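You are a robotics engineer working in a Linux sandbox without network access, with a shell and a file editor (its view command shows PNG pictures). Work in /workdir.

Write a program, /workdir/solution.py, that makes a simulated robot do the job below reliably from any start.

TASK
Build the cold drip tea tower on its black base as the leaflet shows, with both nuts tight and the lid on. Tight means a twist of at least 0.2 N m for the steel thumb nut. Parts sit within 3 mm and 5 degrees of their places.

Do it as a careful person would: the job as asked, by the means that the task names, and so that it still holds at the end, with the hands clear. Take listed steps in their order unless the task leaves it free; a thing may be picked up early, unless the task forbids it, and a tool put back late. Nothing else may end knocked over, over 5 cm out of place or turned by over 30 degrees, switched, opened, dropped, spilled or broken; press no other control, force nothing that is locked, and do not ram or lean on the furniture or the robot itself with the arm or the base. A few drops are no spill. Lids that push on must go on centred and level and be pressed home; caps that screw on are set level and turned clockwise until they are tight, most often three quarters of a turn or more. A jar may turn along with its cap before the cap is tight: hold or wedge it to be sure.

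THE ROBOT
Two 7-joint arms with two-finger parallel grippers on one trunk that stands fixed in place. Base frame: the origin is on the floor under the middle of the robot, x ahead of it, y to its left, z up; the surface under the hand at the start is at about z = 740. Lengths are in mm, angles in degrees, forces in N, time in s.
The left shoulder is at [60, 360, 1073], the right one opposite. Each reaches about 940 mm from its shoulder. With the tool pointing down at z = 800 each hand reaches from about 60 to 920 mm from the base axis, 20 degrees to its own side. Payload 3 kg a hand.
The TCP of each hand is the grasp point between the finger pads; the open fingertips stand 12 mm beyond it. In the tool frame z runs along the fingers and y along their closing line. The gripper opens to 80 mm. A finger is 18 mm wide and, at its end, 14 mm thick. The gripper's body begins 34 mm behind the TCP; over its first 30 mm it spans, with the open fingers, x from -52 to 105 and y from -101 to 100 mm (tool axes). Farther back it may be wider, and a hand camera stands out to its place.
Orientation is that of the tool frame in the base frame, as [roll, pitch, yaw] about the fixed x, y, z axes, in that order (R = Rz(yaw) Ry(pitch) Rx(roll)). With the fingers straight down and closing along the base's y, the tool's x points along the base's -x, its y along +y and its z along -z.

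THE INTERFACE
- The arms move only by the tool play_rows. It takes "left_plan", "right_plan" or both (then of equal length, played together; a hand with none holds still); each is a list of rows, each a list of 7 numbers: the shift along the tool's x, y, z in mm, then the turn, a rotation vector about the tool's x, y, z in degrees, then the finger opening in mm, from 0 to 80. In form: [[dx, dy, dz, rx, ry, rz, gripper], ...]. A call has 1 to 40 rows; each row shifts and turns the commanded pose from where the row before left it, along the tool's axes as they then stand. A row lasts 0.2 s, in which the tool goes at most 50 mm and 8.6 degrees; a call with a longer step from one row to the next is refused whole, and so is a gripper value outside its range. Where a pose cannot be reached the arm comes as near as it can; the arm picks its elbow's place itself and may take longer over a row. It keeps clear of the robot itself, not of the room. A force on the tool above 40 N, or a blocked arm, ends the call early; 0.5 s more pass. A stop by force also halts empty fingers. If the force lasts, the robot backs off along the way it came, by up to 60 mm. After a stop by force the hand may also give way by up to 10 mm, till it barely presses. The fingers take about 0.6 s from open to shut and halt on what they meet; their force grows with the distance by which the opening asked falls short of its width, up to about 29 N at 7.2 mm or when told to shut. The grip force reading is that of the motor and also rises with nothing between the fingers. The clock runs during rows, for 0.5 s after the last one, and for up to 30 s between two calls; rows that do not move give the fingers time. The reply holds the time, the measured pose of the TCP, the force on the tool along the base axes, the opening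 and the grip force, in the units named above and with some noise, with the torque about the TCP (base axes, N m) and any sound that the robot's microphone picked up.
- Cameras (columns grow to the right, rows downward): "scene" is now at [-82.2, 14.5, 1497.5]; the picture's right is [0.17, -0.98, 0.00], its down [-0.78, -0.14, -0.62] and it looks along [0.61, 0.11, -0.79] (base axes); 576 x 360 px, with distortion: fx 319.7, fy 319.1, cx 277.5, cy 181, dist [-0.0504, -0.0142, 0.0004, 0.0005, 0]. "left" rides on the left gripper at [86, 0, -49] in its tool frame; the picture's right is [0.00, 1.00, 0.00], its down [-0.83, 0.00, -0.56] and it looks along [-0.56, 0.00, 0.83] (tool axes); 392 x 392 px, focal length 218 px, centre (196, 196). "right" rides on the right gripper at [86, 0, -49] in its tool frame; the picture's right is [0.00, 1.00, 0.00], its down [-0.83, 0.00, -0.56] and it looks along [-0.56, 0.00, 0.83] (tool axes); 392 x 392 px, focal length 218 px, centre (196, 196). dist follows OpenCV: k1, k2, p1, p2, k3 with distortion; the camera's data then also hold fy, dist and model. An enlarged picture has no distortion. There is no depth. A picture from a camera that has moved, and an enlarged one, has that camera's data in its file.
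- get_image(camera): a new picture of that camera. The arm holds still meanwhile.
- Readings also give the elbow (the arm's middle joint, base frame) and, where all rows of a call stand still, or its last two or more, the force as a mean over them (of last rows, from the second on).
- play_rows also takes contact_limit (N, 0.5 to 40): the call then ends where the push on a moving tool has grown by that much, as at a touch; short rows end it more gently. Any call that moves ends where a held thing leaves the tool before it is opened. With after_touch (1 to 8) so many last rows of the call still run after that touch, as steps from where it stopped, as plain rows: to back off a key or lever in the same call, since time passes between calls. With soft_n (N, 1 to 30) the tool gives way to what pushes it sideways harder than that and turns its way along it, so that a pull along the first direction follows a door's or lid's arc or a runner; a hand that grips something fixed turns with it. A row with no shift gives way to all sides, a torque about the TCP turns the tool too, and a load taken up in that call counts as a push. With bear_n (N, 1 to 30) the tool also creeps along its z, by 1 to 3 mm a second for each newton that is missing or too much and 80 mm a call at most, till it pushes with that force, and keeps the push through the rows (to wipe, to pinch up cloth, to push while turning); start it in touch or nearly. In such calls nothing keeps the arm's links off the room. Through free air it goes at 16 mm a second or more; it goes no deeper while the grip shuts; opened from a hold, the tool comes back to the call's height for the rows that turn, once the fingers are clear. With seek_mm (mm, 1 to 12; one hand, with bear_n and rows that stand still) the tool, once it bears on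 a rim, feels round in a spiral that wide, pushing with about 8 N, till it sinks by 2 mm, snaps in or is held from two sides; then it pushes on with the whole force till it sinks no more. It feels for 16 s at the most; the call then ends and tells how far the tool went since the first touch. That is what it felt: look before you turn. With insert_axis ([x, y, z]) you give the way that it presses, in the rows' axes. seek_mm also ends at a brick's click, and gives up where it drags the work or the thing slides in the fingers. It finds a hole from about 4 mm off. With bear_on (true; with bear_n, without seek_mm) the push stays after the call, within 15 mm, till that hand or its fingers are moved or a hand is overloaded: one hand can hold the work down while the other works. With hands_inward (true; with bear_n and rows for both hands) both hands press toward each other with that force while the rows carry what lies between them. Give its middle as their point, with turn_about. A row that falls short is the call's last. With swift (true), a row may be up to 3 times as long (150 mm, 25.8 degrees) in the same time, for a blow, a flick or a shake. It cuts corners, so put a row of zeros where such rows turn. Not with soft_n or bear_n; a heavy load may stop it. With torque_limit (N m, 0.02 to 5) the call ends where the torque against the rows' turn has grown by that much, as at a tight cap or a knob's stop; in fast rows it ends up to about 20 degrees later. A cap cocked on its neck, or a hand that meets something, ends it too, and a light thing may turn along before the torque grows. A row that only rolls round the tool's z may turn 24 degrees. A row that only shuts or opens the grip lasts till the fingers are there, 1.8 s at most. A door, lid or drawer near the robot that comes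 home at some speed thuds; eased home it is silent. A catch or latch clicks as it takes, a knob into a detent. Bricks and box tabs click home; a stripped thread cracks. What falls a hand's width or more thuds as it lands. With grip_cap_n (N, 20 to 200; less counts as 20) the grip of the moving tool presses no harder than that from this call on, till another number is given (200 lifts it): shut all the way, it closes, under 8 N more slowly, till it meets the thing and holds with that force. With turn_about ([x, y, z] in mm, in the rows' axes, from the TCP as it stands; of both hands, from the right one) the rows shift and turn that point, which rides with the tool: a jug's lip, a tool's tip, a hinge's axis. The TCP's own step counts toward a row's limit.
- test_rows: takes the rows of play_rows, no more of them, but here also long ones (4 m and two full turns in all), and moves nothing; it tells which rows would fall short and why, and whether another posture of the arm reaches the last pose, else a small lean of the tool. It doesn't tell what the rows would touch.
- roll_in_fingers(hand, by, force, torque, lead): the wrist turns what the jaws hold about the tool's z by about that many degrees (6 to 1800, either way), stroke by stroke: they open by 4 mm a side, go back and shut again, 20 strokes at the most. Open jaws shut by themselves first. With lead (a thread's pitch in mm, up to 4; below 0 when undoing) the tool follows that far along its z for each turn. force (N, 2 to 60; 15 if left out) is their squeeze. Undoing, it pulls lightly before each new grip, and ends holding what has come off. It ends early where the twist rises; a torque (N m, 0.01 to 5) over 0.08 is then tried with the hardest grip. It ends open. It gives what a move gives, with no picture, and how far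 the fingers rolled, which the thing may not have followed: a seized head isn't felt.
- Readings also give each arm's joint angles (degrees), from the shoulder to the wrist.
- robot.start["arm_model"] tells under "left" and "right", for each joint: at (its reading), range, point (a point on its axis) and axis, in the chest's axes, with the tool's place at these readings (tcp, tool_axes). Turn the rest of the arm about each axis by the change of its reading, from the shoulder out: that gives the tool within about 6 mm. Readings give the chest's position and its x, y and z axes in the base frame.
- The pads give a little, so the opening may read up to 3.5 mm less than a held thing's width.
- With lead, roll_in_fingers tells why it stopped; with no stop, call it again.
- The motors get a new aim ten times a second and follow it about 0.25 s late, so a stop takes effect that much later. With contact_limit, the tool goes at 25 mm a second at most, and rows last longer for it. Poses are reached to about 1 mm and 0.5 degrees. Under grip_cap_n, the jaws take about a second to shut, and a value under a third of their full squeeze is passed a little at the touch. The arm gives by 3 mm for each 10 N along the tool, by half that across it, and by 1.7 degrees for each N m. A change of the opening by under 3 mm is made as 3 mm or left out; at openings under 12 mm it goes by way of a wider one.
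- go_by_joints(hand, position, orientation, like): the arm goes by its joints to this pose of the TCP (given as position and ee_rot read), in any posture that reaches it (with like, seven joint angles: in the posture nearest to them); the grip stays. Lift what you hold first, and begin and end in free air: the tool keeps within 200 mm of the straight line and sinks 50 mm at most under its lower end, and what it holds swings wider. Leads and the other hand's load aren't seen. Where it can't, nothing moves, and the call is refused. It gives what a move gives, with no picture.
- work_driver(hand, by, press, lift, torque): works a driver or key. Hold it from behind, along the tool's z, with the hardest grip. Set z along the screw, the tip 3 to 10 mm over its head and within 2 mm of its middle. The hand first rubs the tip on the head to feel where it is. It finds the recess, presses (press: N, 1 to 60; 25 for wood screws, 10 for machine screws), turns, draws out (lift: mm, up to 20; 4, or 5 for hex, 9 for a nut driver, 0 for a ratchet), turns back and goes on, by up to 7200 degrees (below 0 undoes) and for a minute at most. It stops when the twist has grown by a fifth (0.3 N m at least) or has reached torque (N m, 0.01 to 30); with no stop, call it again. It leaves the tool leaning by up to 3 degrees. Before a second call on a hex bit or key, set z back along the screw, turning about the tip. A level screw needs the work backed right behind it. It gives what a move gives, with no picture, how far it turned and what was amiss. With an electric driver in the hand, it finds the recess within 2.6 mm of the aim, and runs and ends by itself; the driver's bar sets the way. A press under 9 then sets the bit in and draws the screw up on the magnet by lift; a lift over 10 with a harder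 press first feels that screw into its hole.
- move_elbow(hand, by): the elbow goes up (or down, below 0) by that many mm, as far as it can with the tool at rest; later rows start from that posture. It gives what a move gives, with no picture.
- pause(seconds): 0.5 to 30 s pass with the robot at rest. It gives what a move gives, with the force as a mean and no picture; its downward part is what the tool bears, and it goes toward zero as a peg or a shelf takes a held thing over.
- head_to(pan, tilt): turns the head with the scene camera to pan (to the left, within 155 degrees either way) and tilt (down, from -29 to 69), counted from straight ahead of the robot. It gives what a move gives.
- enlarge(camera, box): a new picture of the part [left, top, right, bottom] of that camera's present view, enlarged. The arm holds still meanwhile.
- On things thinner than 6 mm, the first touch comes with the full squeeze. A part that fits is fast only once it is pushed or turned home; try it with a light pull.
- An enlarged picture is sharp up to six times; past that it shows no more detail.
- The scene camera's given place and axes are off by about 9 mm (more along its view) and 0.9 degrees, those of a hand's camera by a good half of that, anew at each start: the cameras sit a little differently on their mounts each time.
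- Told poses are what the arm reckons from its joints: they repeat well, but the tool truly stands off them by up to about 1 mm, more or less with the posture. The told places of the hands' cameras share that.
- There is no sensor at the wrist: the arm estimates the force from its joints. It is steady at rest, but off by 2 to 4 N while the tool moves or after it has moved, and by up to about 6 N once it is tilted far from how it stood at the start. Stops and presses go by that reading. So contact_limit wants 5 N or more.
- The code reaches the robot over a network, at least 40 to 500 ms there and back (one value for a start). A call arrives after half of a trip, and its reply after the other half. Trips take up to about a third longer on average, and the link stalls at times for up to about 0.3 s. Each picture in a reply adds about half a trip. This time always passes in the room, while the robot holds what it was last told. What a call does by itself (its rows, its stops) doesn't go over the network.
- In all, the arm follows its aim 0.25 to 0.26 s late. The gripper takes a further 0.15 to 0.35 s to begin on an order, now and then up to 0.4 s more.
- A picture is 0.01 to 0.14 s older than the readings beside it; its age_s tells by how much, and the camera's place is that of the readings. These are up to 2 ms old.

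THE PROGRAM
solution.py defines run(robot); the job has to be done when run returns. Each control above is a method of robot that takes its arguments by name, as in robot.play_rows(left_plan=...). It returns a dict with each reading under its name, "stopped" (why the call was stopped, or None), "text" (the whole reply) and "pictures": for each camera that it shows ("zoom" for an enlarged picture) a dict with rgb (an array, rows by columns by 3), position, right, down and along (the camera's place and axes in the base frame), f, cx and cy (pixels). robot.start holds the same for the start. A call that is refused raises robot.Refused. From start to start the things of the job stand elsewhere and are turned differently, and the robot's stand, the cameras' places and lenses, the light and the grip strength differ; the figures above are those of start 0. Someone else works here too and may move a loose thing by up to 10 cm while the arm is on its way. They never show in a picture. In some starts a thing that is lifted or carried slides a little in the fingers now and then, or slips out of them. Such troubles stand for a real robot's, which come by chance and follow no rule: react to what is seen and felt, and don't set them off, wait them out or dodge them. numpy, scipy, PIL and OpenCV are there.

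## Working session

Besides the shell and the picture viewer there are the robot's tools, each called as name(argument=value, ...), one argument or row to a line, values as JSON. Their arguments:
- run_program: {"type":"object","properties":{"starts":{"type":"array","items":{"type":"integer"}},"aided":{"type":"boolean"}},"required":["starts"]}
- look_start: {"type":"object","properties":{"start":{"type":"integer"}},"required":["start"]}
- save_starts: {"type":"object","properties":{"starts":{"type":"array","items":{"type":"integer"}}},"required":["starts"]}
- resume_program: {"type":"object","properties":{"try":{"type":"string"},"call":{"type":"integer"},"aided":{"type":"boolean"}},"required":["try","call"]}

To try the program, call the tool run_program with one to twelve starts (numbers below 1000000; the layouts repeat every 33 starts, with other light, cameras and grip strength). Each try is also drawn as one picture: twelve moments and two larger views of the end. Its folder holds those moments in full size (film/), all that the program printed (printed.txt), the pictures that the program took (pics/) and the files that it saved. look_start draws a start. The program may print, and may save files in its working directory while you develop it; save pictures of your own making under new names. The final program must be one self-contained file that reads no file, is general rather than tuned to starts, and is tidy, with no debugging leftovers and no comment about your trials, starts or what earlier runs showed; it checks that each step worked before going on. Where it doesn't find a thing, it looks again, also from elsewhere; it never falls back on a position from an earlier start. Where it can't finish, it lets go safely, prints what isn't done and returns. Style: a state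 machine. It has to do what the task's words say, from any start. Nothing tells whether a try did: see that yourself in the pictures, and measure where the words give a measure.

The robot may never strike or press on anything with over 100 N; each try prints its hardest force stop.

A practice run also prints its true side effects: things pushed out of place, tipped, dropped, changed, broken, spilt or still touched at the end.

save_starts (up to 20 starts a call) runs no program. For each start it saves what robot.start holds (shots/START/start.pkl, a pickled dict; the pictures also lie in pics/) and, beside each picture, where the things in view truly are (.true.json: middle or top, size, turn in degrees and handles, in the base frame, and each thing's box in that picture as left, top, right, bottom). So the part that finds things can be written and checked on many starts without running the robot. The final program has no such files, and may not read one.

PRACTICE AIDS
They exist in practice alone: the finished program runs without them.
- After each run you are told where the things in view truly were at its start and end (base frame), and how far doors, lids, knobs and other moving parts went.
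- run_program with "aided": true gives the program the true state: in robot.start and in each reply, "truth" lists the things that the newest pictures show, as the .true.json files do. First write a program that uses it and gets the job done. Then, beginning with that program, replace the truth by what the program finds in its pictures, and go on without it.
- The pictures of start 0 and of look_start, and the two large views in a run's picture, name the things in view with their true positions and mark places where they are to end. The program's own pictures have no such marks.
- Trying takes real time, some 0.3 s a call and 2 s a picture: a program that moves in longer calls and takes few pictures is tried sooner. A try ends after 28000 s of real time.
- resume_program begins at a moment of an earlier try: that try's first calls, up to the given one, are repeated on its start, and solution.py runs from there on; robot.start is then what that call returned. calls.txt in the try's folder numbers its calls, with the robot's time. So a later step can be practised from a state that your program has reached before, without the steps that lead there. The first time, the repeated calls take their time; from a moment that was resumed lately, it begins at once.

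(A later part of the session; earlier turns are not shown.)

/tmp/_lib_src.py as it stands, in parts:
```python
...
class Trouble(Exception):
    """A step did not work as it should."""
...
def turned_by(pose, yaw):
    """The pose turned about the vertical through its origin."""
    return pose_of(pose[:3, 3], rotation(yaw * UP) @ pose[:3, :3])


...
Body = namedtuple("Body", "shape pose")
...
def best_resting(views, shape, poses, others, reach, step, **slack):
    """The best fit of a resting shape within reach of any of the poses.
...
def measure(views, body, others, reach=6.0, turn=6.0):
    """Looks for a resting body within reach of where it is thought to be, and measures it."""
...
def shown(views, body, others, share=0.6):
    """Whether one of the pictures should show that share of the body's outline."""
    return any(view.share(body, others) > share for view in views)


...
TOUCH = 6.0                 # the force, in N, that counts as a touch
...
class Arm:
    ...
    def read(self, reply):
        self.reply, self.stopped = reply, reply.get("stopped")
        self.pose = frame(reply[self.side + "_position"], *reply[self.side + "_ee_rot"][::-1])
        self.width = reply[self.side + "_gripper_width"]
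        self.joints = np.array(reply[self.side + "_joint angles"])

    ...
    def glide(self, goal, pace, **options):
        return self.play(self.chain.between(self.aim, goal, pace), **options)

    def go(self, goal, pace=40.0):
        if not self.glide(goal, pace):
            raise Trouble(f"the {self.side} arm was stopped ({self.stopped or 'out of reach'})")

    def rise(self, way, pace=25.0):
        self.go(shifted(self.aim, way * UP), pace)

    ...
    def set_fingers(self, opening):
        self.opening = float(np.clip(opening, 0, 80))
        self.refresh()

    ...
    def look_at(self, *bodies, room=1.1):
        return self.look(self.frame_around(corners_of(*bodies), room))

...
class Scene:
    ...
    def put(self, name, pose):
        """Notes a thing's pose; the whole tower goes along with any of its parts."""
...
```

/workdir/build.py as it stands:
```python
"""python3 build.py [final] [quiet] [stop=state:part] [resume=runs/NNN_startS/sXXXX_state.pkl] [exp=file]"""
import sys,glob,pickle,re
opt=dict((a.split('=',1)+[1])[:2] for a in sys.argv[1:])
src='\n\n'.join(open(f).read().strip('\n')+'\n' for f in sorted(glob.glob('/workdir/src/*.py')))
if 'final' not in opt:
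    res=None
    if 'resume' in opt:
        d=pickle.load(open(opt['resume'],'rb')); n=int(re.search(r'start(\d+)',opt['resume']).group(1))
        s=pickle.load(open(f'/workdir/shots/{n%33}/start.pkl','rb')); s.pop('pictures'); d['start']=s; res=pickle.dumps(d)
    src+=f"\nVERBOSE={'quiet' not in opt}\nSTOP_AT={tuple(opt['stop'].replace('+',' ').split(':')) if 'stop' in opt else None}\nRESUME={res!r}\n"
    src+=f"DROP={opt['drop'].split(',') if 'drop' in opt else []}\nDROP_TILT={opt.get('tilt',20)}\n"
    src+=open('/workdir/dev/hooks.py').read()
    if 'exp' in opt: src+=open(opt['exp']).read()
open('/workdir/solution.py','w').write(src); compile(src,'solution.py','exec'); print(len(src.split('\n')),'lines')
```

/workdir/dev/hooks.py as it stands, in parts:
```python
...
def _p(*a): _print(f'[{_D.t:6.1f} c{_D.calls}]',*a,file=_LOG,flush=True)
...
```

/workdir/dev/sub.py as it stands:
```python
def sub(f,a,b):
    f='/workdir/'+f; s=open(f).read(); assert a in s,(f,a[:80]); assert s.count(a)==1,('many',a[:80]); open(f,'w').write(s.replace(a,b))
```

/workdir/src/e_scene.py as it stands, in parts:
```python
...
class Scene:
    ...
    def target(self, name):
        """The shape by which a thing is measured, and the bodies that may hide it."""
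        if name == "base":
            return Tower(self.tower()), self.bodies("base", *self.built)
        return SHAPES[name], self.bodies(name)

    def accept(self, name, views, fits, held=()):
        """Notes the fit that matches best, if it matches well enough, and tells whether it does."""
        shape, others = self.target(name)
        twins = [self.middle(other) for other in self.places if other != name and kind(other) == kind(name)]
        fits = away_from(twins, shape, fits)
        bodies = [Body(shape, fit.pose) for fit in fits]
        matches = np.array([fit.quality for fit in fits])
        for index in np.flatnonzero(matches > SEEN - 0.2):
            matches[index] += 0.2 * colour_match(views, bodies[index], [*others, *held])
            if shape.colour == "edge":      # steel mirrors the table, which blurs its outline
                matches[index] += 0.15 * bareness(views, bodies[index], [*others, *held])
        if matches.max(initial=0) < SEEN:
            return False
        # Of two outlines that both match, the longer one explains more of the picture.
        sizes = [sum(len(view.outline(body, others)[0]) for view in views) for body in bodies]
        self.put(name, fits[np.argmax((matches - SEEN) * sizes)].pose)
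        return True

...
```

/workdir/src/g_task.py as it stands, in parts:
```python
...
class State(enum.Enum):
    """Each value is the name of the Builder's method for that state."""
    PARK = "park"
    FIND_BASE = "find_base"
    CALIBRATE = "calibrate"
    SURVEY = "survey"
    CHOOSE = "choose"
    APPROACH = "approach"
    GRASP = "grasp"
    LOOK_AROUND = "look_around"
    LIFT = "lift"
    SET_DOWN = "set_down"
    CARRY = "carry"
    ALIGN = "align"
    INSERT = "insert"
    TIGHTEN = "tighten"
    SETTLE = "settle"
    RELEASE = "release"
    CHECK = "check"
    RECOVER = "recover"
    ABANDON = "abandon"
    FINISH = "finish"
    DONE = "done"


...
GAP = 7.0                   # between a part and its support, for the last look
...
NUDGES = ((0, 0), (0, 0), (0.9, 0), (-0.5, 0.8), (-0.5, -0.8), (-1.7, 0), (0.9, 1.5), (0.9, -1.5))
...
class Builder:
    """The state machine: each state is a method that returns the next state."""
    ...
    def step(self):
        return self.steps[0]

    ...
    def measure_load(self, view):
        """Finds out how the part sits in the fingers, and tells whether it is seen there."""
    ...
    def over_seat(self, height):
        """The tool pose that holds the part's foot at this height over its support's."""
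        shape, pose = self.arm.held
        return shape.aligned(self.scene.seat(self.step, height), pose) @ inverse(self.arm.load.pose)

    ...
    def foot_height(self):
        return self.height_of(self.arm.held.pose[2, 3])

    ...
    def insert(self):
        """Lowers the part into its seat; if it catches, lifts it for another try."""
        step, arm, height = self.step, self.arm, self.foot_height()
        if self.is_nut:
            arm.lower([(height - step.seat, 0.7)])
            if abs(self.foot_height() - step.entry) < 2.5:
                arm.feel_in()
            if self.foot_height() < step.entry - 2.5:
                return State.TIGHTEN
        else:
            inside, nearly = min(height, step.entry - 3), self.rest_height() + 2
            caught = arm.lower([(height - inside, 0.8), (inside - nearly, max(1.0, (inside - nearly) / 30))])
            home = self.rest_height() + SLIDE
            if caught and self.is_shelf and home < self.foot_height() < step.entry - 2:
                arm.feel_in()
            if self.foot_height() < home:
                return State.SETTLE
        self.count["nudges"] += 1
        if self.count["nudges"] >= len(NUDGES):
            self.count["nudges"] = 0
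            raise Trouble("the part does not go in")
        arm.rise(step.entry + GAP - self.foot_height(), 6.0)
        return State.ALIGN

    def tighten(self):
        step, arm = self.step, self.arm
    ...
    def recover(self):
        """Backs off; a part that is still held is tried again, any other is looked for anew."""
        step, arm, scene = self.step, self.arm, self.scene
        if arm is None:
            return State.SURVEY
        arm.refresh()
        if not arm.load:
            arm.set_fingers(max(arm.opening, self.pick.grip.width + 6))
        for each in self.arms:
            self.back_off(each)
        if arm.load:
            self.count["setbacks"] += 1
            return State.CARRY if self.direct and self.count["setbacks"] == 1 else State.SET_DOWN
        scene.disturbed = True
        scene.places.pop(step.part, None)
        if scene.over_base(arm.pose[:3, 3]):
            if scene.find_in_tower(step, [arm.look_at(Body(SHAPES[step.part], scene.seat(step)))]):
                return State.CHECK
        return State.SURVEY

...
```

```bash
cd /workdir && export OMP_NUM_THREADS=1 && cat > /tmp/p.py <<'EOF'
exec(open('/workdir/dev/sub.py').read())
sub('src/e_scene.py','''        shape, others = self.target(name)
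        fit = measure(views, Body(shape, self.places[name]), [*others, *held], 12.0)
        return self.accept(name, views, [fit], held)
''','''        shape, others = self.target(name)
        body, others = Body(shape, self.places[name]), [*others, *held]
        fit = measure(views, body, others, 12.0)
        if name == "base" and not shown(views, body, others, 0.45):
            # A sliver of the tower tells little about its turn, so that is kept if it still matches.
            unturned = best_resting(views, shape, [body.pose], others, 4.0, 1.0, turn=0.02)
            fit = unturned if unturned.quality > fit.quality - 0.08 else fit
        return self.accept(name, views, [fit], held)
''')
sub('src/g_task.py','''        arm.rise(step.entry + GAP - self.foot_height(), 6.0)
        return State.ALIGN
''','''        self.measure_load(arm.look_at(arm.held))    # it may have tipped in the fingers
        arm.go(self.over_seat(step.entry + GAP), 6.0)
        return State.ALIGN
''')
sub('src/g_task.py','''        if not arm.load:
            arm.set_fingers(max(arm.opening, self.pick.grip.width + 6))
''','''        if not arm.load:
            grip = self.pick.grip
            arm.set_fingers(max(arm.opening, grip.opening if self.is_shelf else grip.width + 6))
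''')
EOF
python3 /tmp/p.py; awk 'length>110{print FILENAME": "FNR}' src/*.py; grep -v -e go_by_joints runs/037_start124/log.txt | cut -c1-230 | sed -n 1,140p; cat runs/037_start124/calls.txt | tail -3; ls runs/037_start124 | grep '^s0'
```

```text
[   0.0 c0] STATE choose pale shelf cpu 1 pics 0
[   0.0 c0]   choose pale shelf right RELAY w 71 tilt 42 gap 13 ease 9 [849.77  29.47 758.24] part lean 0
[   0.0 c0] STATE approach pale shelf cpu 2 pics 0
[ 820.0 c1]     rows1 r [340.0, -525.0, 1220.1] [179.9, 0.0, -179.9] F [-1.3, -0.9, 0.5] M [0.14, -0.17, 0.29] w 79.5 j [-30, -42, 0, 135, 0, 87, -31]  
[ 820.0 c1]   route left 4 top 1220
[ 826.2 c5]   route right 5 top 1220
[ 835.2 c11]   accept inspect pale shelf True q [0.97 0.97] col 0.97 [854.91 -15.86 739.33] yaw 95.29 lean 0.01 moved [-6.67 -0.43 -1.48] | truth-est [ 0.09 -0.15  0.67] yaw 95.0 tilt 0
[ 835.2 c12] STATE grasp pale shelf cpu 3 pics 2
[ 836.9 c13]     rows2 r [847.3, 30.2, 856.8] [-180.0, -42.2, 5.3] F [-0.7, 1.3, 1.2] M [-0.13, 0.1, -0.17] w 79.5 j [29, 67, -5, 58, -34, 20, -128]  
[ 840.3 c14]     rows14 r [847.7, 29.7, 790.8] [-180.0, -42.2, 5.3] F [-1.0, 0.8, 0.9] M [0.04, -0.04, -0.02] w 79.5 j [29, 77, -6, 48, -34, 19, -126]  
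[ 840.3 c14]   lower free 
[ 840.3 c15]   accept inspect pale shelf True q [0.95 0.95] col 0.83 [855.12 -15.91 739.81] yaw 95.33 lean 0.01 moved [ 0.21 -0.06  0.49] | truth-est [-0.12 -0.09  0.19] yaw 95.0 tilt 0
[ 840.3 c15]   steer err [-0.36  0.16  1.45] [-0.03  0.21  0.03]
[ 844.1 c16]     rows14 r [847.8, 29.7, 756.8] [180.0, -42.1, 5.3] F [-1.9, 1.4, 0.4] M [0.01, -0.05, -0.03] w 79.5 j [28, 85, -5, 39, -33, 20, -128]  
[ 844.1 c16]   lower free 
[ 844.1 c17]   accept confirm pale shelf True q [0.95] col 0.66 [854.97 -15.75 739.83] yaw 95.29 lean 0.01 moved [-0.15  0.16  0.01] | truth-est [ 0.03 -0.25  0.17] yaw 95.0 tilt 0
[ 844.1 c17]   steer err [-0.58  0.32  0.46] [-0.02  0.11 -0.01]
[ 845.7 c18]     rows1 r [847.8, 30.0, 757.2] [180.0, -42.2, 5.3] F [-1.8, 1.5, 0.3] M [0.0, -0.07, -0.03] w 71.7 j [28, 85, -5, 39, -33, 20, -128]  
[ 846.9 c19]     rows1 r [847.8, 29.9, 757.1] [180.0, -42.2, 5.3] F [-2.2, 1.2, 1.0] M [-0.17, -0.09, -0.07] w 65.5 j [28, 85, -5, 39, -33, 20, -128]  
[ 846.9 c19] STATE lift pale shelf cpu 3 pics 4
[ 849.1 c20]     rows8 r [848.1, 30.2, 857.7] [180.0, -42.2, 5.2] F [-0.5, 1.9, -2.2] M [0.03, -0.04, -0.2] w 65.5 j [28, 67, -4, 57, -35, 20, -128]  
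[ 849.1 c20] STATE set_down pale shelf cpu 3 pics 4
[ 849.1 c21]   held pale shelf q 0.56 foot [-11.    46.36  15.55] moved [-1.8   0.07  0.99] turn [ 0.15 -1.31  0.26] | truth-est [ 1.24 -2.22  1.47] yaw 95.0 tilt 0
[ 850.3 c22]     rows1 r [848.0, 30.3, 857.6] [-180.0, -42.2, 5.3] F [-0.6, 1.9, -2.2] M [0.04, -0.03, -0.2] w 65.5 j [28, 67, -4, 57, -35, 20, -128]  
[ 850.3 c22]   route right 3 top 939
[ 862.0 c26]   held pale shelf q 0.53 foot [-11.66  46.32  16.71] moved [-0.65 -0.04  1.16] turn [ 0.1 -0.2  0. ] | truth-est [ 2.59 -0.46 -0.3 ] yaw 180.0 tilt 2
[ 863.2 c27]     rows1 r [477.9, -72.9, 858.4] [179.8, -43.4, 90.1] F [-0.9, 0.0, -0.4] M [-0.05, 0.07, -0.01] w 65.5 j [28, 15, 0, 138, 86, 37, 41]  
[ 864.2 c28]     rows2 r [477.9, -72.7, 859.7] [179.8, -43.4, 90.1] F [-0.8, 0.2, -0.8] M [-0.07, -0.07, -0.04] w 65.5 j [28, 14, 0, 138, 86, 37, 41]  
[ 871.1 c29]     rows31 r [478.8, -72.8, 759.8] [179.7, -43.5, 90.1] F [-1.2, -0.7, -0.1] M [0.07, -0.12, 0.0] w 65.5 j [27, 30, 1, 131, 98, 37, 26] stopped in row 31 (right hand): TOUCH 
[ 871.1 c29]   lower TOUCH 
[ 872.5 c30]     rows1 r [478.8, -72.7, 759.8] [179.7, -43.4, 90.1] F [-1.2, -0.8, 0.2] M [0.12, -0.17, 0.01] w 68.6 j [27, 30, 1, 131, 98, 37, 26]  
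[ 873.7 c31]     rows1 r [478.8, -72.7, 759.8] [179.7, -43.4, 90.1] F [-1.2, -0.8, 0.2] M [0.09, -0.15, 0.01] w 79.5 j [27, 30, 1, 131, 98, 37, 26]  
[ 875.9 c32]     rows8 r [478.0, -73.0, 859.1] [179.7, -43.4, 90.1] F [0.2, 0.7, -1.7] M [0.03, -0.09, -0.04] w 79.5 j [27, 14, 1, 138, 86, 37, 41]  
[ 875.9 c32] STATE choose pale shelf cpu 6 pics 6
[ 875.9 c32]   choose pale shelf right direct w 58 tilt 0 gap 38 ease 49 [525. -70. 755.] part lean 0
[ 875.9 c32] STATE approach pale shelf cpu 6 pics 6
[ 876.9 c33]     rows1 r [477.8, -73.2, 860.0] [179.7, -43.4, 90.1] F [0.4, 0.4, -2.1] M [0.06, -0.08, -0.03] w 79.5 j [27, 14, 1, 138, 86, 37, 42]  
[ 876.9 c33]   route right 3 top 900
[ 884.5 c37]   accept inspect pale shelf True q [1. 1.] col 0.94 [527.24 -69.99 739.48] yaw -0.07 lean 0.01 moved [ 2.24  0.01 -0.52] | truth-est [ 0.76 -0.01  0.52] yaw 180.0 tilt 0
[ 884.5 c38] STATE grasp pale shelf cpu 7 pics 8
[ 886.2 c39]     rows2 r [527.4, -70.3, 854.0] [180.0, 0.1, 0.2] F [0.3, -0.4, -0.2] M [-0.02, 0.06, 0.26] w 79.5 j [30, 20, 1, 127, -1, 33, -148]  
[ 889.4 c40]     rows13 r [527.6, -69.9, 789.0] [180.0, 0.1, 0.2] F [-0.4, 0.2, 1.0] M [-0.09, -0.07, 0.11] w 79.5 j [30, 29, 2, 126, -2, 25, -147]  
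[ 889.4 c40]   lower free 
[ 889.4 c41]   accept inspect pale shelf True q [0.89 0.89] col 0.85 [527.28 -69.74 739.83] yaw -0.04 lean 0.02 moved [0.04 0.26 0.34] | truth-est [ 0.71 -0.26  0.17] yaw 180.0 tilt 0
[ 889.4 c41]   steer err [-0.31  0.16  0.83] [-0.   -0.08 -0.24]
[ 893.3 c42]     rows14 r [527.2, -69.7, 756.3] [180.0, 0.1, 0.2] F [-1.6, -0.3, 0.4] M [0.01, -0.22, 0.13] w 79.5 j [30, 34, 2, 125, -2, 22, -147]  
[ 893.3 c42]   lower free 
[ 893.3 c43]   accept confirm pale shelf True q [0.98] col 0.79 [527.59 -69.78 739.74] yaw -0.04 lean 0.04 moved [ 0.3  -0.05 -0.09] | truth-est [ 0.41 -0.22  0.26] yaw 180.0 tilt 0
[ 893.3 c43]   steer err [ 0.4  -0.08 -1.56] [-0.   -0.06 -0.24]
[ 894.9 c44]     rows1 r [527.1, -69.8, 756.3] [-180.0, 0.1, -0.3] F [-1.0, -0.5, 0.7] M [0.09, -0.07, 0.11] w 58.5 j [30, 34, 2, 125, -2, 22, -146]  
[ 896.1 c45]     rows1 r [527.1, -69.8, 756.3] [-180.0, 0.1, -0.3] F [-1.4, -0.9, 2.0] M [0.14, 0.1, 0.15] w 57.4 j [30, 34, 2, 125, -2, 22, -146]  
[ 896.1 c45] STATE lift pale shelf cpu 7 pics 10
[ 897.5 c46]     rows7 r [526.8, -70.1, 836.4] [-179.9, 0.1, -0.3] F [-1.8, -0.6, -1.4] M [-0.08, -0.2, 0.06] w 45.6 j [30, 22, 2, 127, -1, 30, -147] stopped in row 5 (right hand): the held thing left the tool 
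[ 897.5 c46] PRINT lift, pale shelf: the part has left the fingers
[ 897.5 c46] STATE recover pale shelf cpu 7 pics 10
[ 898.3 c47]     rows1 r [526.6, -69.9, 836.2] [-180.0, 0.1, -0.3] F [-1.9, -0.8, -1.2] M [-0.01, -0.25, 0.14] w 45.6 j [30, 22, 2, 127, -1, 30, -147]  
[ 899.4 c48]     rows1 r [526.6, -69.9, 836.2] [-180.0, 0.1, -0.3] F [-2.0, -0.8, -1.0] M [-0.03, -0.26, 0.15] w 63.6 j [30, 22, 2, 127, -1, 30, -147]  
[ 900.8 c49]     rows4 r [526.8, -70.4, 861.4] [-180.0, 0.1, -0.3] F [-0.7, -0.3, -1.9] M [-0.05, -0.1, 0.05] w 63.6 j [30, 19, 2, 128, -1, 33, -147]  
[ 900.8 c49] STATE survey pale shelf cpu 7 pics 10
[ 900.8 c49]   route right 4 top 1230
[ 908.6 c56]   route right 3 top 1230
[ 912.4 c58]   route left 3 top 1230
[ 916.3 c64]   route left 3 top 1230
[ 920.9 c66]   route right 4 top 1220
[ 928.4 c74]   route right 4 top 1220
[ 936.8 c78]   route left 4 top 1220
[ 944.3 c86]   accept confirm base True q [0.61] col 0.47 [613.13 127.1  740.  ] yaw 3.83 lean 0.00 moved [-0.18 -0.31  0.  ] | truth-est [-1.13 -0.1   0.  ] yaw 4.0 tilt 0
[ 944.3 c86]   accept find pale shelf True q [0.73 0.72 0.72 0.72] col 0.80 [529.36 -68.66 739.85] yaw 1.55 lean 0.02 moved  | truth-est [-1.36 -0.34  0.15] yaw -178.0 tilt 0
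[ 944.3 c86]   leaflet [745.67 445.04 739.94] yaw -8.04 lean 0.01 | truth-est [-1.65 -2.04  0.56] yaw -8.0 tilt 0
[ 944.3 c86] STATE choose pale shelf cpu 25 pics 26
[ 944.3 c86]   choose pale shelf right direct w 58 tilt 0 gap 37 ease 50 [529.36 -68.66 754.85] part lean 0
[ 944.3 c86] STATE approach pale shelf cpu 25 pics 26
[ 963.0 c87]     rows1 r [339.8, -525.0, 1219.9] [-179.9, 0.0, 180.0] F [0.0, -0.4, -0.1] M [0.09, 0.06, 0.06] w 79.5 j [-30, -42, 0, 135, 0, 87, -30]  
[ 963.0 c87]   route left 4 top 1220
[ 969.6 c91]   route right 5 top 1220
[ 977.8 c97]   accept inspect pale shelf True q [0.89 0.89] col 0.94 [527.25 -68.69 739.4 ] yaw 1.64 lean 0.02 moved [-2.11 -0.03 -0.45] | truth-est [ 0.75 -0.31  0.6 ] yaw -178.0 tilt 0
[ 977.8 c98] STATE grasp pale shelf cpu 25 pics 28
[ 979.5 c99]     rows2 r [527.1, -68.7, 854.9] [-179.9, 0.0, 1.6] F [0.1, -0.5, 0.2] M [0.0, 0.09, 0.1] w 79.5 j [30, 20, 2, 127, -1, 32, -149]  
[ 983.0 c100]     rows14 r [527.6, -68.8, 788.7] [-179.9, 0.0, 1.6] F [-0.9, -0.2, 0.8] M [0.04, -0.03, 0.15] w 79.5 j [29, 29, 2, 126, -3, 25, -148]  
[ 983.0 c100]   lower free 
[ 983.0 c101]   accept inspect pale shelf True q [0.89 0.89] col 0.85 [527.43 -69.17 739.59] yaw 1.67 lean 0.03 moved [ 0.18 -0.47  0.19] | truth-est [0.57 0.17 0.41] yaw -178.0 tilt 0
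[ 983.0 c101]   steer err [-0.17 -0.37  0.89] [-0.1   0.02  0.07]
[ 986.9 c102]     rows14 r [527.7, -68.9, 754.9] [-179.9, 0.0, 1.6] F [-2.3, 0.3, 0.8] M [-0.12, -0.12, 0.06] w 79.5 j [29, 34, 2, 124, -3, 22, -147]  
[ 986.9 c102]   lower free 
[ 986.9 c103]   accept confirm pale shelf True q [0.97] col 0.78 [527.19 -68.86 740.06] yaw 1.65 lean 0.05 moved [-0.23  0.31  0.47] | truth-est [ 0.8  -0.14 -0.06] yaw -178.0 tilt 0
[ 986.9 c103]   steer err [-0.49  0.04  0.16] [-0.1   0.05  0.05]
[ 988.4 c104]     rows1 r [527.6, -68.9, 755.0] [-179.9, 0.0, 1.6] F [-2.5, 0.2, 0.8] M [-0.12, -0.15, 0.06] w 58.5 j [29, 34, 2, 124, -3, 22, -147]  
[ 989.5 c105]     rows1 r [527.6, -68.9, 755.0] [-179.9, 0.0, 1.6] F [-2.3, 0.4, 0.7] M [-0.12, -0.17, 0.07] w 57.4 j [29, 34, 2, 124, -3, 22, -147]  
[ 989.5 c105] STATE lift pale shelf cpu 26 pics 30
[ 991.5 c106]     rows7 r [526.8, -69.1, 854.9] [180.0, 0.0, 1.6] F [-0.9, 0.0, -0.2] M [0.02, -0.06, -0.07] w 57.4 j [29, 20, 3, 127, -2, 32, -148]  
[ 991.5 c106] STATE carry pale shelf cpu 26 pics 30
[ 991.5 c106]   route right 3 top 1004
[ 998.0 c109]   held pale shelf q 0.92 foot [-0.23  0.25 15.21] moved [0.28 0.25 0.38] turn [ 0.05 -0.11 -0.08] | truth-est [-0.25 -0.8  -0.06] yaw 4.0 tilt 0
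[ 998.0 c109]   accept confirm base True q [0.59] col 0.48 [612.87 128.13 740.  ] yaw 2.00 lean 0.00 moved [-0.26  1.03  0.  ] | truth-est [-0.87 -1.13  0.  ] yaw 4.0 tilt 0
[ 998.0 c109] STATE align pale shelf cpu 26 pics 31
[1001.1 c110]     rows10 r [613.2, 127.5, 990.8] [-179.9, -0.3, -178.0] F [0.0, -0.4, -1.9] M [0.04, -0.09, 0.08] w 57.4 j [40, 39, 1, 73, -1, 68, 40]  
[1002.1 c111]     rows2 r [612.7, 127.4, 986.1] [-179.9, -0.3, -178.0] F [-1.0, 0.1, -1.0] M [0.01, -0.08, 0.19] w 57.4 j [40, 39, 1, 74, -1, 68, 40]  
[1002.1 c111]   lower free foot 230.9 (entry 224.0 seat 196.0) off [-0.05 -0.5 ] lean 0.2 yaw 0.1
[1002.1 c112]   held pale shelf q 0.94 foot [-0.24  0.22 15.24] moved [-0.01 -0.03  0.03] turn [0.11 0.02 0.02] | truth-est [ 0.17 -0.39  0.01] yaw 2.0 tilt 0
[1003.4 c113]     rows2 r [612.6, 128.1, 984.4] [179.6, 0.3, -178.0] F [-1.2, 0.1, -2.0] M [0.06, -0.17, 0.09] w 57.4 j [40, 39, 1, 74, -1, 66, 40]  
[1004.4 c114]     rows2 r [612.8, 128.3, 982.8] [-179.9, -0.3, -178.0] F [-0.6, 0.2, -2.0] M [0.0, -0.08, 0.14] w 57.4 j [40, 40, 1, 74, -1, 67, 40]  
[1004.4 c114]   steer err [-0.08 -0.36  0.45] [ 0.27 -0.2  -0.07]
[1004.4 c114] STATE insert pale shelf cpu 26 pics 32
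[1007.9 c115]     rows32 r [612.8, 128.3, 975.5] [-179.9, -0.6, -178.0] F [0.0, 0.5, -0.2] M [-0.05, 0.07, 0.09] w 57.4 j [40, 40, 1, 74, -1, 67, 40] stopped in row 14 (right hand): TOUCH 
[1007.9 c115]   lower TOUCH foot 220.3 (entry 224.0 seat 196.0) off [0.01 0.36] lean 0.6 yaw 0.1
[1013.5 c116]     rows2 r [612.8, 128.0, 971.1] [-179.7, -2.6, -177.5] F [0.4, 0.0, 1.0] M [-0.01, 0.3, 0.23] w 57.4 j [40, 42, 2, 71, 0, 69, 39] stopped in row 2 (right hand): it sank and bears again, or is held from two sides ['
[1013.5 c116]   FEEL_IN foot 215.9 (entry 224.0 seat 196.0) off [-0.53  0.  ] lean 2.5 yaw 0.6 stopped in row 2 (right hand): it sank and bears again, or is held from two sides; the commanded pose is now the measured one
[1015.2 c117]     rows5 r [613.1, 128.4, 977.9] [-179.7, -2.7, -177.5] F [-0.4, -1.3, -24.1] M [-0.05, -0.07, 0.04] w 57.4 j [40, 41, 2, 71, 0, 70, 39]  
[1015.2 c117] STATE align pale shelf cpu 26 pics 32
[1015.2 c118]   held pale shelf q 0.94 foot [ 0.47  0.21 15.07] moved [ 0.71 -0.01 -0.17] turn [-0.26  4.3   0.11] | truth-est [-0.79 -0.53 -0.12] yaw 2.0 tilt 7
[1016.6 c119]     rows3 r [612.5, 127.7, 991.3] [179.7, 3.4, -178.1] F [-1.8, -1.1, -21.4] M [0.19, -0.11, 0.0] w 58.0 j [41, 37, 1, 78, -3, 63, 41]  
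[1017.5 c120]     rows3 r [612.5, 128.1, 992.4] [179.9, 3.8, -178.1] F [-0.1, 0.1, 0.3] M [-0.05, -0.06, 0.1] w 45.6 j [42, 37, 0, 78, -3, 63, 41] stopped in row 1 (right hand): TOUCH 
[1017.5 c120] PRINT align, pale shelf: the part has left the fingers
[1017.5 c120] STATE recover pale shelf cpu 27 pics 33
[1018.3 c121]     rows1 r [612.3, 127.9, 990.4] [180.0, 3.6, -178.1] F [-0.6, -0.2, 0.5] M [0.01, -0.15, 0.13] w 45.6 j [42, 37, 0, 78, -3, 63, 41]  
[1019.5 c122]     rows1 r [612.3, 127.9, 990.4] [180.0, 3.6, -178.1] F [-0.7, -0.1, 0.5] M [-0.01, -0.16, 0.11] w 63.6 j [42, 37, 0, 78, -3, 63, 41]  
[1020.9 c123]     rows4 r [612.4, 127.6, 1015.4] [180.0, 3.6, -178.1] F [-1.4, 0.4, -0.7] M [0.03, -0.17, 0.11] w 63.6 j [42, 36, 1, 76, -3, 66, 41]  
[1020.9 c124]   accept find_in_tower pale shelf True q [0.55] col 0.82 [608.52 129.27 945.81] yaw 5.40 lean 1.45 moved  | truth-est [-2.36  2.67 10.19] yaw 4.0 tilt 11
[1020.9 c124]   in tower pale shelf off place [-4.35  1.14  9.81] lean 1.5
[1020.9 c124] STATE check pale shelf cpu 27 pics 34
[1020.9 c125]   accept confirm base True q [0.57] col 0.25 [609.25 133.39 740.  ] yaw 4.34 lean 0.00 moved [-3.63  5.25  0.  ] | truth-est [ -2.25 -12.39   0.  ] yaw 14.0 tilt 0
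[1020.9 c126]   accept find_in_tower pale shelf True q [0.42] col 0.77 [605.77 136.74 936.02] yaw 4.22 lean 0.00 moved [-2.75  7.47 -9.79] | truth-est [ 0.23 -4.74 19.98] yaw 4.0 tilt 11
[1020.9 c126]   in tower pale shelf off place [-3.48  3.36  0.02] lean 0.0
[1020.9 c126] STATE choose pale shelf cpu 27 pics 36
[1020.9 c126]   choose pale shelf left direct w 58 tilt 0 gap 29 ease 57 [605.77 136.74 951.02] part lean 0
[1020.9 c126] STATE approach pale shelf cpu 27 pics 36
[1023.5 c127]     rows1 l [340.5, 524.5, 1220.0] [-180.0, -0.1, 179.7] F [0.2, -0.8, 1.5] M [0.15, -0.02, -0.09] w 80.1 j [-30, -42, 0, 135, 0, 87, -31]  
[1023.5 c127]   route right 4 top 1220
[1031.2 c131]   route left 4 top 1220
[1038.3 c136]   accept inspect pale shelf True q [0.45 0.4 ] col 0.93 [607.43 136.33 936.04] yaw 2.54 lean 0.00 moved [ 1.66 -0.42  0.02] | truth-est [-1.43 -4.33 19.96] yaw 4.0 tilt 11
[1038.3 c137] STATE grasp pale shelf cpu 28 pics 38
[1040.4 c138]     rows2 l [607.6, 136.5, 1051.2] [179.9, 0.1, -177.2] F [0.6, 0.4, 1.0] M [0.0, 0.09, -0.04] w 80.1 j [22, 8, 0, 111, 0, 61, 25]  
[1043.8 c139]     rows14 l [607.4, 136.3, 985.4] [179.9, 0.1, -177.3] F [0.4, -0.9, 0.1] M [0.15, 0.02, 0.12] w 80.1 j [22, 13, 0, 115, 0, 52, 25]  
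[1043.8 c139]   lower free 
[1043.8 c140]   accept confirm pale shelf True q [0.51] col 0.66 [608.53 138.91 936.2 ] yaw 1.68 lean 0.00 moved [1.1  2.59 0.16] | truth-est [-2.53 -6.91 19.8 ] yaw 4.0 tilt 11
[1045.1 c141]     rows2 l [608.5, 138.7, 985.7] [179.9, 0.1, -178.2] F [-1.0, 0.1, 0.9] M [0.08, -0.18, -0.01] w 80.1 j [22, 13, 0, 115, 0, 52, 24]  
[1045.1 c141]   steer err [0.03 0.21 0.5 ] [-0.1   0.1  -0.12]
[1048.5 c142]     rows14 l [608.5, 138.1, 951.4] [179.9, 0.1, -178.2] F [0.1, -0.5, 1.1] M [0.01, 0.07, 0.14] w 80.1 j [22, 16, 0, 117, 0, 48, 24]  
[1048.5 c142]   lower free 
[1048.5 c143]   accept confirm pale shelf True q [0.42] col 0.60 [612.33 144.01 936.43] yaw 0.08 lean 0.00 moved [3.79 5.09 0.23] | truth-est [ -6.33 -12.01  19.57] yaw 4.0 tilt 11
846 1430.5 s go_by_joints
847 1432.7 s go_by_joints
848 1433.5 s go_by_joints
s0000_choose.pkl
s0012_grasp.pkl
s0020_set_down.pkl
s0032_choose.pkl
s0038_grasp.pkl
s0046_recover.pkl
s0049_survey.pkl
s0086_choose.pkl
s0098_grasp.pkl
s0106_carry.pkl
s0114_insert.pkl
s0120_recover.pkl
s0124_check.pkl
s0126_choose.pkl
s0137_grasp.pkl
s0146_recover.pkl
s0150_survey.pkl
s0151_recover.pkl
s0154_survey.pkl
s0155_recover.pkl
s0158_survey.pkl
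s0159_recover.pkl
s0162_survey.pkl
s0202_choose.pkl
s0202_recover.pkl
s0205_survey.pkl
s0245_choose.pkl
s0245_recover.pkl
s0248_survey.pkl
```

```bash
cd /workdir && export OMP_NUM_THREADS=1 && cat > /tmp/p.py <<'EOF'
exec(open('/workdir/dev/sub.py').read())
sub('src/g_task.py','''        self.count["nudges"] += 1
        if self.count["nudges"] >= len(NUDGES):
            self.count["nudges"] = 0
            raise Trouble("the part does not go in")
        self.measure_load(arm.look_at(arm.held))    # it may have tipped in the fingers
        arm.go(self.over_seat(step.entry + GAP), 6.0)
        return State.ALIGN
''','''        return State.DRAW_OUT

    def draw_out(self):
        """Lifts a part that has caught for another try; it is levelled on the way, as it may have tipped."""
        step, arm = self.step, self.arm
        for _ in range(4):
            self.measure_load(arm.look_at(arm.held))
            if arm.glide(self.over_seat(step.entry + GAP), 4.0, contact_limit=2 * TOUCH):
                break
        self.count["nudges"] = (self.count["nudges"] + 1) % len(NUDGES)
        if not self.count["nudges"]:
            raise Trouble("the part does not go in")
        return State.ALIGN
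''')
sub('src/g_task.py','''    INSERT = "insert"
''','''    INSERT = "insert"
    DRAW_OUT = "draw_out"
''')
sub('src/g_task.py','''"""Lowers the part into its seat; if it catches, lifts it for another try."""''','''"""Lowers the part into its seat, and tells from its height whether it has gone in."""''')
EOF
python3 /tmp/p.py; cat > dev/exp_yaw.py <<'EOF'

_carry=Builder.carry
def _bad_carry(b):
    r=_carry(b); b.true_base=b.scene.places['base']; b.scene.put('base',turned_by(b.true_base,-1.9)); return r
Builder.carry=_bad_carry
_draw=Builder.draw_out
def _good_draw(b):
    r=_draw(b)
    if b.count['nudges']==4: b.scene.put('base',b.true_base); _p('YAW RESTORED')
    return r
Builder.draw_out=_good_draw
EOF
sed -n 595,600p runs/037_start124/calls.txt; python3 build.py resume=runs/037_start124/s0106_carry.pkl "stop=choose:first+nut" exp=dev/exp_yaw.py
```

```text
595 987.0 s enlarge
596 988.4 s play_rows
597 989.5 s play_rows
598 991.5 s play_rows
599 992.9 s go_by_joints
600 998.0 s go_by_joints
2502 lines
```

resume_program(
  try="037_start124",
  call=598,
  aided=true,
)

```text
start 124: the program ran to its end; ended at 1050 s after 39 calls; force stops 0; side effects: none; picture: runs/038_start124/film.png
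truly, at the start (base frame, mm): tea tower base middle [612.0, 127.0, 852.0], turned 4.0 degrees; amber tea flask middle [772.0, 167.0, 773.0], turned 37.0 degrees; green leaf glass middle [898.0, 244.0, 778.0], turned 0.0 degrees; blue water glass middle [401.0, 217.0, 786.0], turned -64.0 degrees; dark lower shelf middle [527.0, -87.0, 747.0], turned 6.0 degrees; pale upper shelf middle [857.0, -18.0, 747.0], turned 97.0 degrees; leaf sieve middle [367.0, 20.0, 769.0], turned 175.0 degrees; wooden tower lid middle [739.0, -35.0, 756.0], turned 157.0 degrees; steel thumb nut middle [593.0, 265.0, 748.0], turned 40.0 degrees; steel thumb nut middle [512.0, 239.0, 748.0], turned 146.0 degrees; tea tower leaflet middle [744.0, 443.0, 873.0], turned -8.0 degrees
truly, at the end (base frame, mm): tea tower base middle [612.0, 127.0, 852.0], turned 4.0 degrees; amber tea flask middle [611.0, 126.0, 797.0], turned 5.0 degrees; green leaf glass middle [612.0, 127.0, 874.0], turned 33.0 degrees; blue water glass middle [401.0, 217.0, 786.0], turned -64.0 degrees; dark lower shelf middle [612.0, 127.0, 851.0], turned 4.0 degrees; pale upper shelf middle [613.0, 127.0, 943.0], turned 4.0 degrees; leaf sieve middle [612.0, 127.0, 892.0], turned 107.0 degrees; wooden tower lid middle [739.0, -35.0, 756.0], turned 157.0 degrees; steel thumb nut middle [593.0, 265.0, 748.0], turned 40.0 degrees; steel thumb nut middle [512.0, 239.0, 748.0], turned 146.0 degrees; tea tower leaflet middle [744.0, 443.0, 873.0], turned -8.0 degrees
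calls 39 pics 12 t 1049 cpu 2
```

```bash
cd /workdir && cut -c1-250 runs/038_start124/log.txt
```

```text
[   0.0 c0] STATE carry pale shelf cpu 0 pics 0
[   0.0 c0]   route right 3 top 1004
[ 990.3 c1]     go_by_joints r [527.8, -68.9, 1004.0] [179.9, 0.1, 1.6] F [0.0, -0.3, -1.8] M [-0.16, -0.03, 0.22] w 57.4 j [29, 5, 3, 123, 0, 52, -149]  
[ 995.4 c2]     go_by_joints r [617.7, 50.3, 1004.0] [180.0, -0.2, -176.0] F [-0.5, -1.7, -1.0] M [0.1, -0.04, 0.19] w 57.1 j [38, 29, -2, 88, 1, 64, 32]  
[ 995.4 c3]   held pale shelf q 0.89 foot [-0.96  0.24 21.  ] moved [-0.45  0.24  6.16] turn [-0.03  0.43 -0.13] | truth-est [-0.31 -0.62 -0.06] yaw 4.0 tilt 1
[ 995.4 c3]   accept confirm base True q [0.65] col 0.50 [612.8  127.71 740.  ] yaw 3.83 lean 0.00 moved [-0.33  0.61  0.  ] | truth-est [-0.8  -0.71  0.  ] yaw 4.0 tilt 0
[ 995.4 c3] STATE align pale shelf cpu 1 pics 1
[ 998.4 c4]     rows9 r [612.2, 127.4, 996.5] [-179.9, 0.3, -178.1] F [-1.3, -0.8, 0.0] M [0.1, -0.22, 0.05] w 57.1 j [42, 38, -1, 74, 0, 68, 40]  
[ 999.4 c5]     rows2 r [612.1, 127.2, 992.3] [-179.9, 0.3, -178.2] F [-1.1, -0.8, 0.5] M [-0.02, -0.12, 0.08] w 57.1 j [42, 38, -1, 74, 0, 68, 40]  
[ 999.4 c5]   lower free foot 231.3 (entry 224.0 seat 196.0) off [ 0.35 -0.29] lean 0.1 yaw 0.0
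[ 999.4 c6]   held pale shelf q 0.92 foot [-0.97  0.19 21.01] moved [-0.01 -0.05  0.01] turn [ 0.04 -0.    0.03] | truth-est [-0.38 -0.49  0.56] yaw 2.0 tilt 0
[1000.8 c7]     rows3 r [611.6, 128.2, 989.1] [-179.9, 0.3, -178.2] F [0.3, -0.2, 0.0] M [0.01, 0.01, 0.05] w 57.1 j [42, 39, -1, 74, 0, 67, 40]  
[1001.8 c8]     rows2 r [611.6, 128.2, 989.3] [-179.9, 0.3, -178.2] F [0.3, -0.1, 0.1] M [-0.01, 0.0, 0.04] w 57.1 j [42, 39, -1, 74, 0, 67, 40]  
[1002.9 c9]     rows2 r [611.9, 127.0, 989.0] [-179.9, 0.3, -178.2] F [0.1, 0.2, 0.2] M [-0.12, 0.1, 0.05] w 57.1 j [42, 38, -1, 74, 0, 67, 40]  
[1003.9 c10]     rows2 r [611.8, 127.0, 988.9] [-179.9, 0.3, -178.2] F [0.1, 0.2, 0.2] M [-0.11, 0.09, 0.06] w 57.1 j [42, 39, -1, 74, 0, 67, 40]  
[1003.9 c10]   steer err [-0.07  0.53  0.11] [ 0.11 -0.12  0.03]
[1003.9 c10] STATE insert pale shelf cpu 1 pics 2
[1006.6 c11]     rows32 r [611.9, 127.2, 984.6] [-179.9, 0.4, -178.2] F [0.0, 0.4, 0.8] M [-0.23, -0.04, 0.08] w 57.1 j [42, 39, -1, 74, 0, 66, 40] stopped in row 10 (right hand): TOUCH 
[1006.6 c11]   lower TOUCH foot 223.6 (entry 224.0 seat 196.0) off [ 0.19 -0.33] lean 0.1 yaw -0.0
[1006.6 c11] STATE draw_out pale shelf cpu 1 pics 2
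[1006.6 c12]   held pale shelf q 0.93 foot [-0.98  0.2  20.95] moved [-0.02  0.01 -0.06] turn [-0.05 -0.1  -0.02] | truth-est [-0.08 -0.46  0.04] yaw 2.0 tilt 0
[1008.3 c13]     rows4 r [611.7, 128.2, 991.7] [-179.9, 0.3, -178.2] F [1.1, 0.0, -0.4] M [-0.14, 0.13, 0.12] w 57.1 j [42, 39, -1, 74, 0, 68, 40]  
[1008.3 c13] STATE align pale shelf cpu 1 pics 3
[1008.3 c14]   held pale shelf q 0.93 foot [-0.99  0.19 21.02] moved [-0.01 -0.01  0.07] turn [0.07 0.01 0.03] | truth-est [ 0.02 -0.25  0.27] yaw 2.0 tilt 0
[1009.6 c15]     rows2 r [611.6, 127.3, 989.6] [-179.9, 0.3, -178.2] F [1.4, 0.0, 0.3] M [-0.1, 0.21, 0.16] w 57.1 j [42, 39, -1, 74, 0, 67, 40]  
[1009.6 c15]   steer err [ 0.11  0.22 -0.59] [ 0.13 -0.03  0.04]
[1009.6 c15] STATE insert pale shelf cpu 1 pics 4
[1012.6 c16]     rows33 r [611.7, 127.3, 984.7] [-179.9, 0.4, -178.2] F [0.5, -0.1, 0.1] M [0.04, 0.03, 0.05] w 57.1 j [42, 39, -1, 74, 0, 66, 40] stopped in row 12 (right hand): TOUCH 
[1012.6 c16]   lower TOUCH foot 223.7 (entry 224.0 seat 196.0) off [ 0.02 -0.22] lean 0.1 yaw -0.0
[1012.6 c16] STATE draw_out pale shelf cpu 1 pics 4
[1012.6 c17]   held pale shelf q 0.93 foot [-0.99  0.2  20.95] moved [-0.    0.   -0.06] turn [-0.05 -0.04 -0.02] | truth-est [-0.1  -0.36  0.22] yaw 2.0 tilt 0
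[1014.3 c18]     rows4 r [611.8, 127.2, 991.9] [-179.9, 0.3, -178.2] F [0.8, 0.5, -1.3] M [-0.05, 0.03, 0.11] w 57.1 j [42, 38, -1, 74, 0, 67, 40]  
[1014.3 c18] STATE align pale shelf cpu 1 pics 5
[1014.3 c19]   held pale shelf q 0.93 foot [-0.99  0.19 21.01] moved [-0.   -0.01  0.05] turn [0.13 0.01 0.02] | truth-est [ 0.1  -0.46  0.22] yaw 2.0 tilt 0
[1015.7 c20]     rows3 r [612.5, 127.3, 989.4] [179.6, 0.3, -178.2] F [0.4, -0.3, -1.8] M [-0.01, 0.03, 0.1] w 57.1 j [42, 38, 0, 74, 0, 67, 39]  
[1015.7 c20]   steer err [ 0.11  0.04 -0.4 ] [-0.3  -0.01  0.04]
[1015.7 c20] STATE insert pale shelf cpu 1 pics 6
[1018.6 c21]     rows33 r [612.4, 127.4, 984.6] [179.6, 0.3, -178.1] F [0.3, -0.2, 0.2] M [-0.01, -0.02, 0.18] w 57.1 j [42, 39, 0, 75, 0, 66, 39] stopped in row 11 (right hand): TOUCH 
[1018.6 c21]   lower TOUCH foot 223.6 (entry 224.0 seat 196.0) off [0.69 0.03] lean 0.3 yaw 0.1
[1018.6 c21] STATE draw_out pale shelf cpu 1 pics 6
[1018.6 c22]   held pale shelf q 0.95 foot [-0.97  0.19 20.97] moved [ 0.02  0.01 -0.04] turn [ 0.01  0.06 -0.01] | truth-est [-0.62 -1.07  0.45] yaw 2.0 tilt 0
[1020.3 c23]     rows4 r [611.6, 127.3, 991.8] [-179.8, 0.3, -178.2] F [-0.5, -0.2, -1.5] M [-0.01, -0.03, 0.09] w 57.1 j [42, 38, -1, 74, 0, 67, 40]  
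[1020.3 c23] STATE align pale shelf cpu 1 pics 7
[1020.3 c24]   held pale shelf q 0.93 foot [-0.97  0.19 20.99] moved [ 0.   -0.01  0.02] turn [-0.04  0.    0.01] | truth-est [-0.57 -0.41  0.41] yaw 2.0 tilt 0
[1021.7 c25]     rows3 r [611.5, 128.3, 989.5] [179.6, 0.3, -178.2] F [-0.4, -0.2, -0.7] M [0.03, -0.06, 0.16] w 57.1 j [42, 38, 0, 74, 0, 67, 40]  
[1021.7 c25]   steer err [-0.27 -0.15 -0.52] [-0.32 -0.08  0.04]
[1021.7 c25] STATE insert pale shelf cpu 1 pics 8
[1025.1 c26]     rows33 r [611.1, 128.3, 981.5] [179.7, 0.3, -178.2] F [-0.4, -0.6, 0.1] M [0.05, 0.09, 0.24] w 57.1 j [42, 39, 0, 75, 0, 66, 40] stopped in row 14 (right hand): TOUCH 
[1025.1 c26]   lower TOUCH foot 220.5 (entry 224.0 seat 196.0) off [-0.6   0.94] lean 0.2 yaw -0.0
[1029.7 c27]     rows2 r [612.1, 128.8, 977.5] [-179.9, -0.6, -177.8] F [-0.1, -0.4, 1.8] M [-0.03, -0.07, 0.14] w 57.1 j [42, 40, 0, 74, 0, 67, 39] stopped in row 2 (right hand): it sank and bears again, or is held from two sides ['the right tool we
[1029.7 c27]   FEEL_IN foot 216.5 (entry 224.0 seat 196.0) off [0.08 1.26] lean 1.0 yaw 0.4 stopped in row 2 (right hand): it sank and bears again, or is held from two sides; the commanded pose is now the measured one
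[1029.7 c27] STATE draw_out pale shelf cpu 1 pics 8
[1029.7 c28]   held pale shelf q 0.95 foot [ 0.3   0.19 21.32] moved [1.28 0.   0.34] turn [-0.09  6.    0.02] | truth-est [-0.69 -0.97 -0.23] yaw 2.0 tilt 7
[1032.0 c29]     rows7 r [611.6, 128.2, 992.0] [180.0, 6.5, -178.3] F [-0.4, -0.6, -1.8] M [0.01, -0.06, 0.15] w 57.1 j [44, 35, -2, 81, -4, 59, 42]  
[1032.0 c29] YAW RESTORED
[1032.0 c29] STATE align pale shelf cpu 2 pics 9
[1032.0 c30]   held pale shelf q 0.94 foot [ 0.5   0.18 21.49] moved [ 0.19 -0.01  0.17] turn [0.06 0.87 0.01] | truth-est [-0.49 -0.43  0.2 ] yaw 2.0 tilt 1
[1033.4 c31]     rows3 r [610.1, 126.4, 989.6] [-179.9, 7.0, -176.4] F [0.6, -1.5, -1.2] M [0.09, 0.11, 0.17] w 57.1 j [44, 35, -2, 82, -4, 58, 41]  
[1033.4 c31]   steer err [ 0.09  0.24 -0.21] [ 0.15 -0.23  0.19]
[1033.4 c31] STATE insert pale shelf cpu 2 pics 10
[1040.7 c32]     rows33 r [609.9, 126.3, 959.2] [-179.9, 7.0, -176.4] F [0.4, -1.1, 0.0] M [0.1, 0.08, 0.22] w 57.1 j [44, 36, -2, 84, -4, 54, 41]  
[1040.7 c32]   lower free foot 197.8 (entry 224.0 seat 196.0) off [-0.87 -1.09] lean 0.3 yaw -0.2
[1040.7 c32] STATE settle pale shelf cpu 2 pics 10
[1041.7 c33]     rows2 r [610.6, 127.1, 959.9] [-179.9, 7.0, -176.5] F [0.3, -1.7, 0.0] M [0.22, 0.1, 0.12] w 57.1 j [44, 36, -2, 84, -4, 55, 41]  
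[1041.7 c33]   steer err [ 0.09  0.34 -0.51] [ 0.15 -0.23  0.29]
[1044.3 c34]     rows10 r [610.7, 127.3, 957.3] [180.0, 7.1, -176.5] F [-1.1, -2.0, 4.1] M [0.09, 0.1, 0.2] w 57.1 j [44, 37, -2, 84, -4, 54, 41]  
[1044.3 c34]   lower free foot 195.9 (entry 224.0 seat 196.0) off [ 0.04 -0.11] lean 0.1 yaw -0.3
[1044.3 c34] STATE release pale shelf cpu 2 pics 10
[1046.0 c35]     rows1 r [610.6, 127.3, 957.3] [-179.9, 7.0, -176.4] F [-0.2, -2.0, 0.6] M [0.32, 0.11, 0.14] w 60.2 j [44, 37, -2, 84, -4, 54, 41]  
[1047.3 c36]     rows1 r [610.6, 127.3, 957.3] [-179.9, 7.0, -176.4] F [-0.2, -1.8, 0.6] M [0.3, 0.1, 0.12] w 64.1 j [44, 37, -2, 84, -4, 54, 41]  
[1049.2 c37]     rows6 r [610.3, 126.8, 999.6] [-179.9, 7.1, -176.4] F [-0.5, 0.3, -0.9] M [0.03, 0.06, -0.06] w 64.1 j [44, 34, -2, 82, -4, 59, 41]  
[1049.2 c37] STATE check pale shelf cpu 2 pics 10
[1049.2 c38]   accept confirm base True q [0.61] col 0.43 [612.46 126.95 740.  ] yaw 3.90 lean 0.00 moved [-0.34 -0.76  0.  ] | truth-est [-0.46  0.05  0.  ] yaw 4.0 tilt 0
[1049.2 c39]   accept find_in_tower pale shelf True q [0.97] col 0.94 [612.72 127.38 935.71] yaw 3.58 lean 0.02 moved [-0.09 -0.34 -0.29] | truth-est [ 0.28 -0.38  0.29] yaw 4.0 tilt 0
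[1049.2 c39]   in tower pale shelf off place [ 0.26  0.42 -0.29] lean 0.0
[1049.2 c39] STATE choose first nut cpu 2 pics 12
[1049.2 c39] END cpu 2 pics 12
```

```bash
cd /workdir && export OMP_NUM_THREADS=1 && awk 'length>110{print FILENAME": "FNR}' src/*.py; python3 build.py quiet && (nohup python3 dev/dry.py all "range(33)" > /tmp/dry_all.txt 2>&1 &)
```

```text
2491 lines
```

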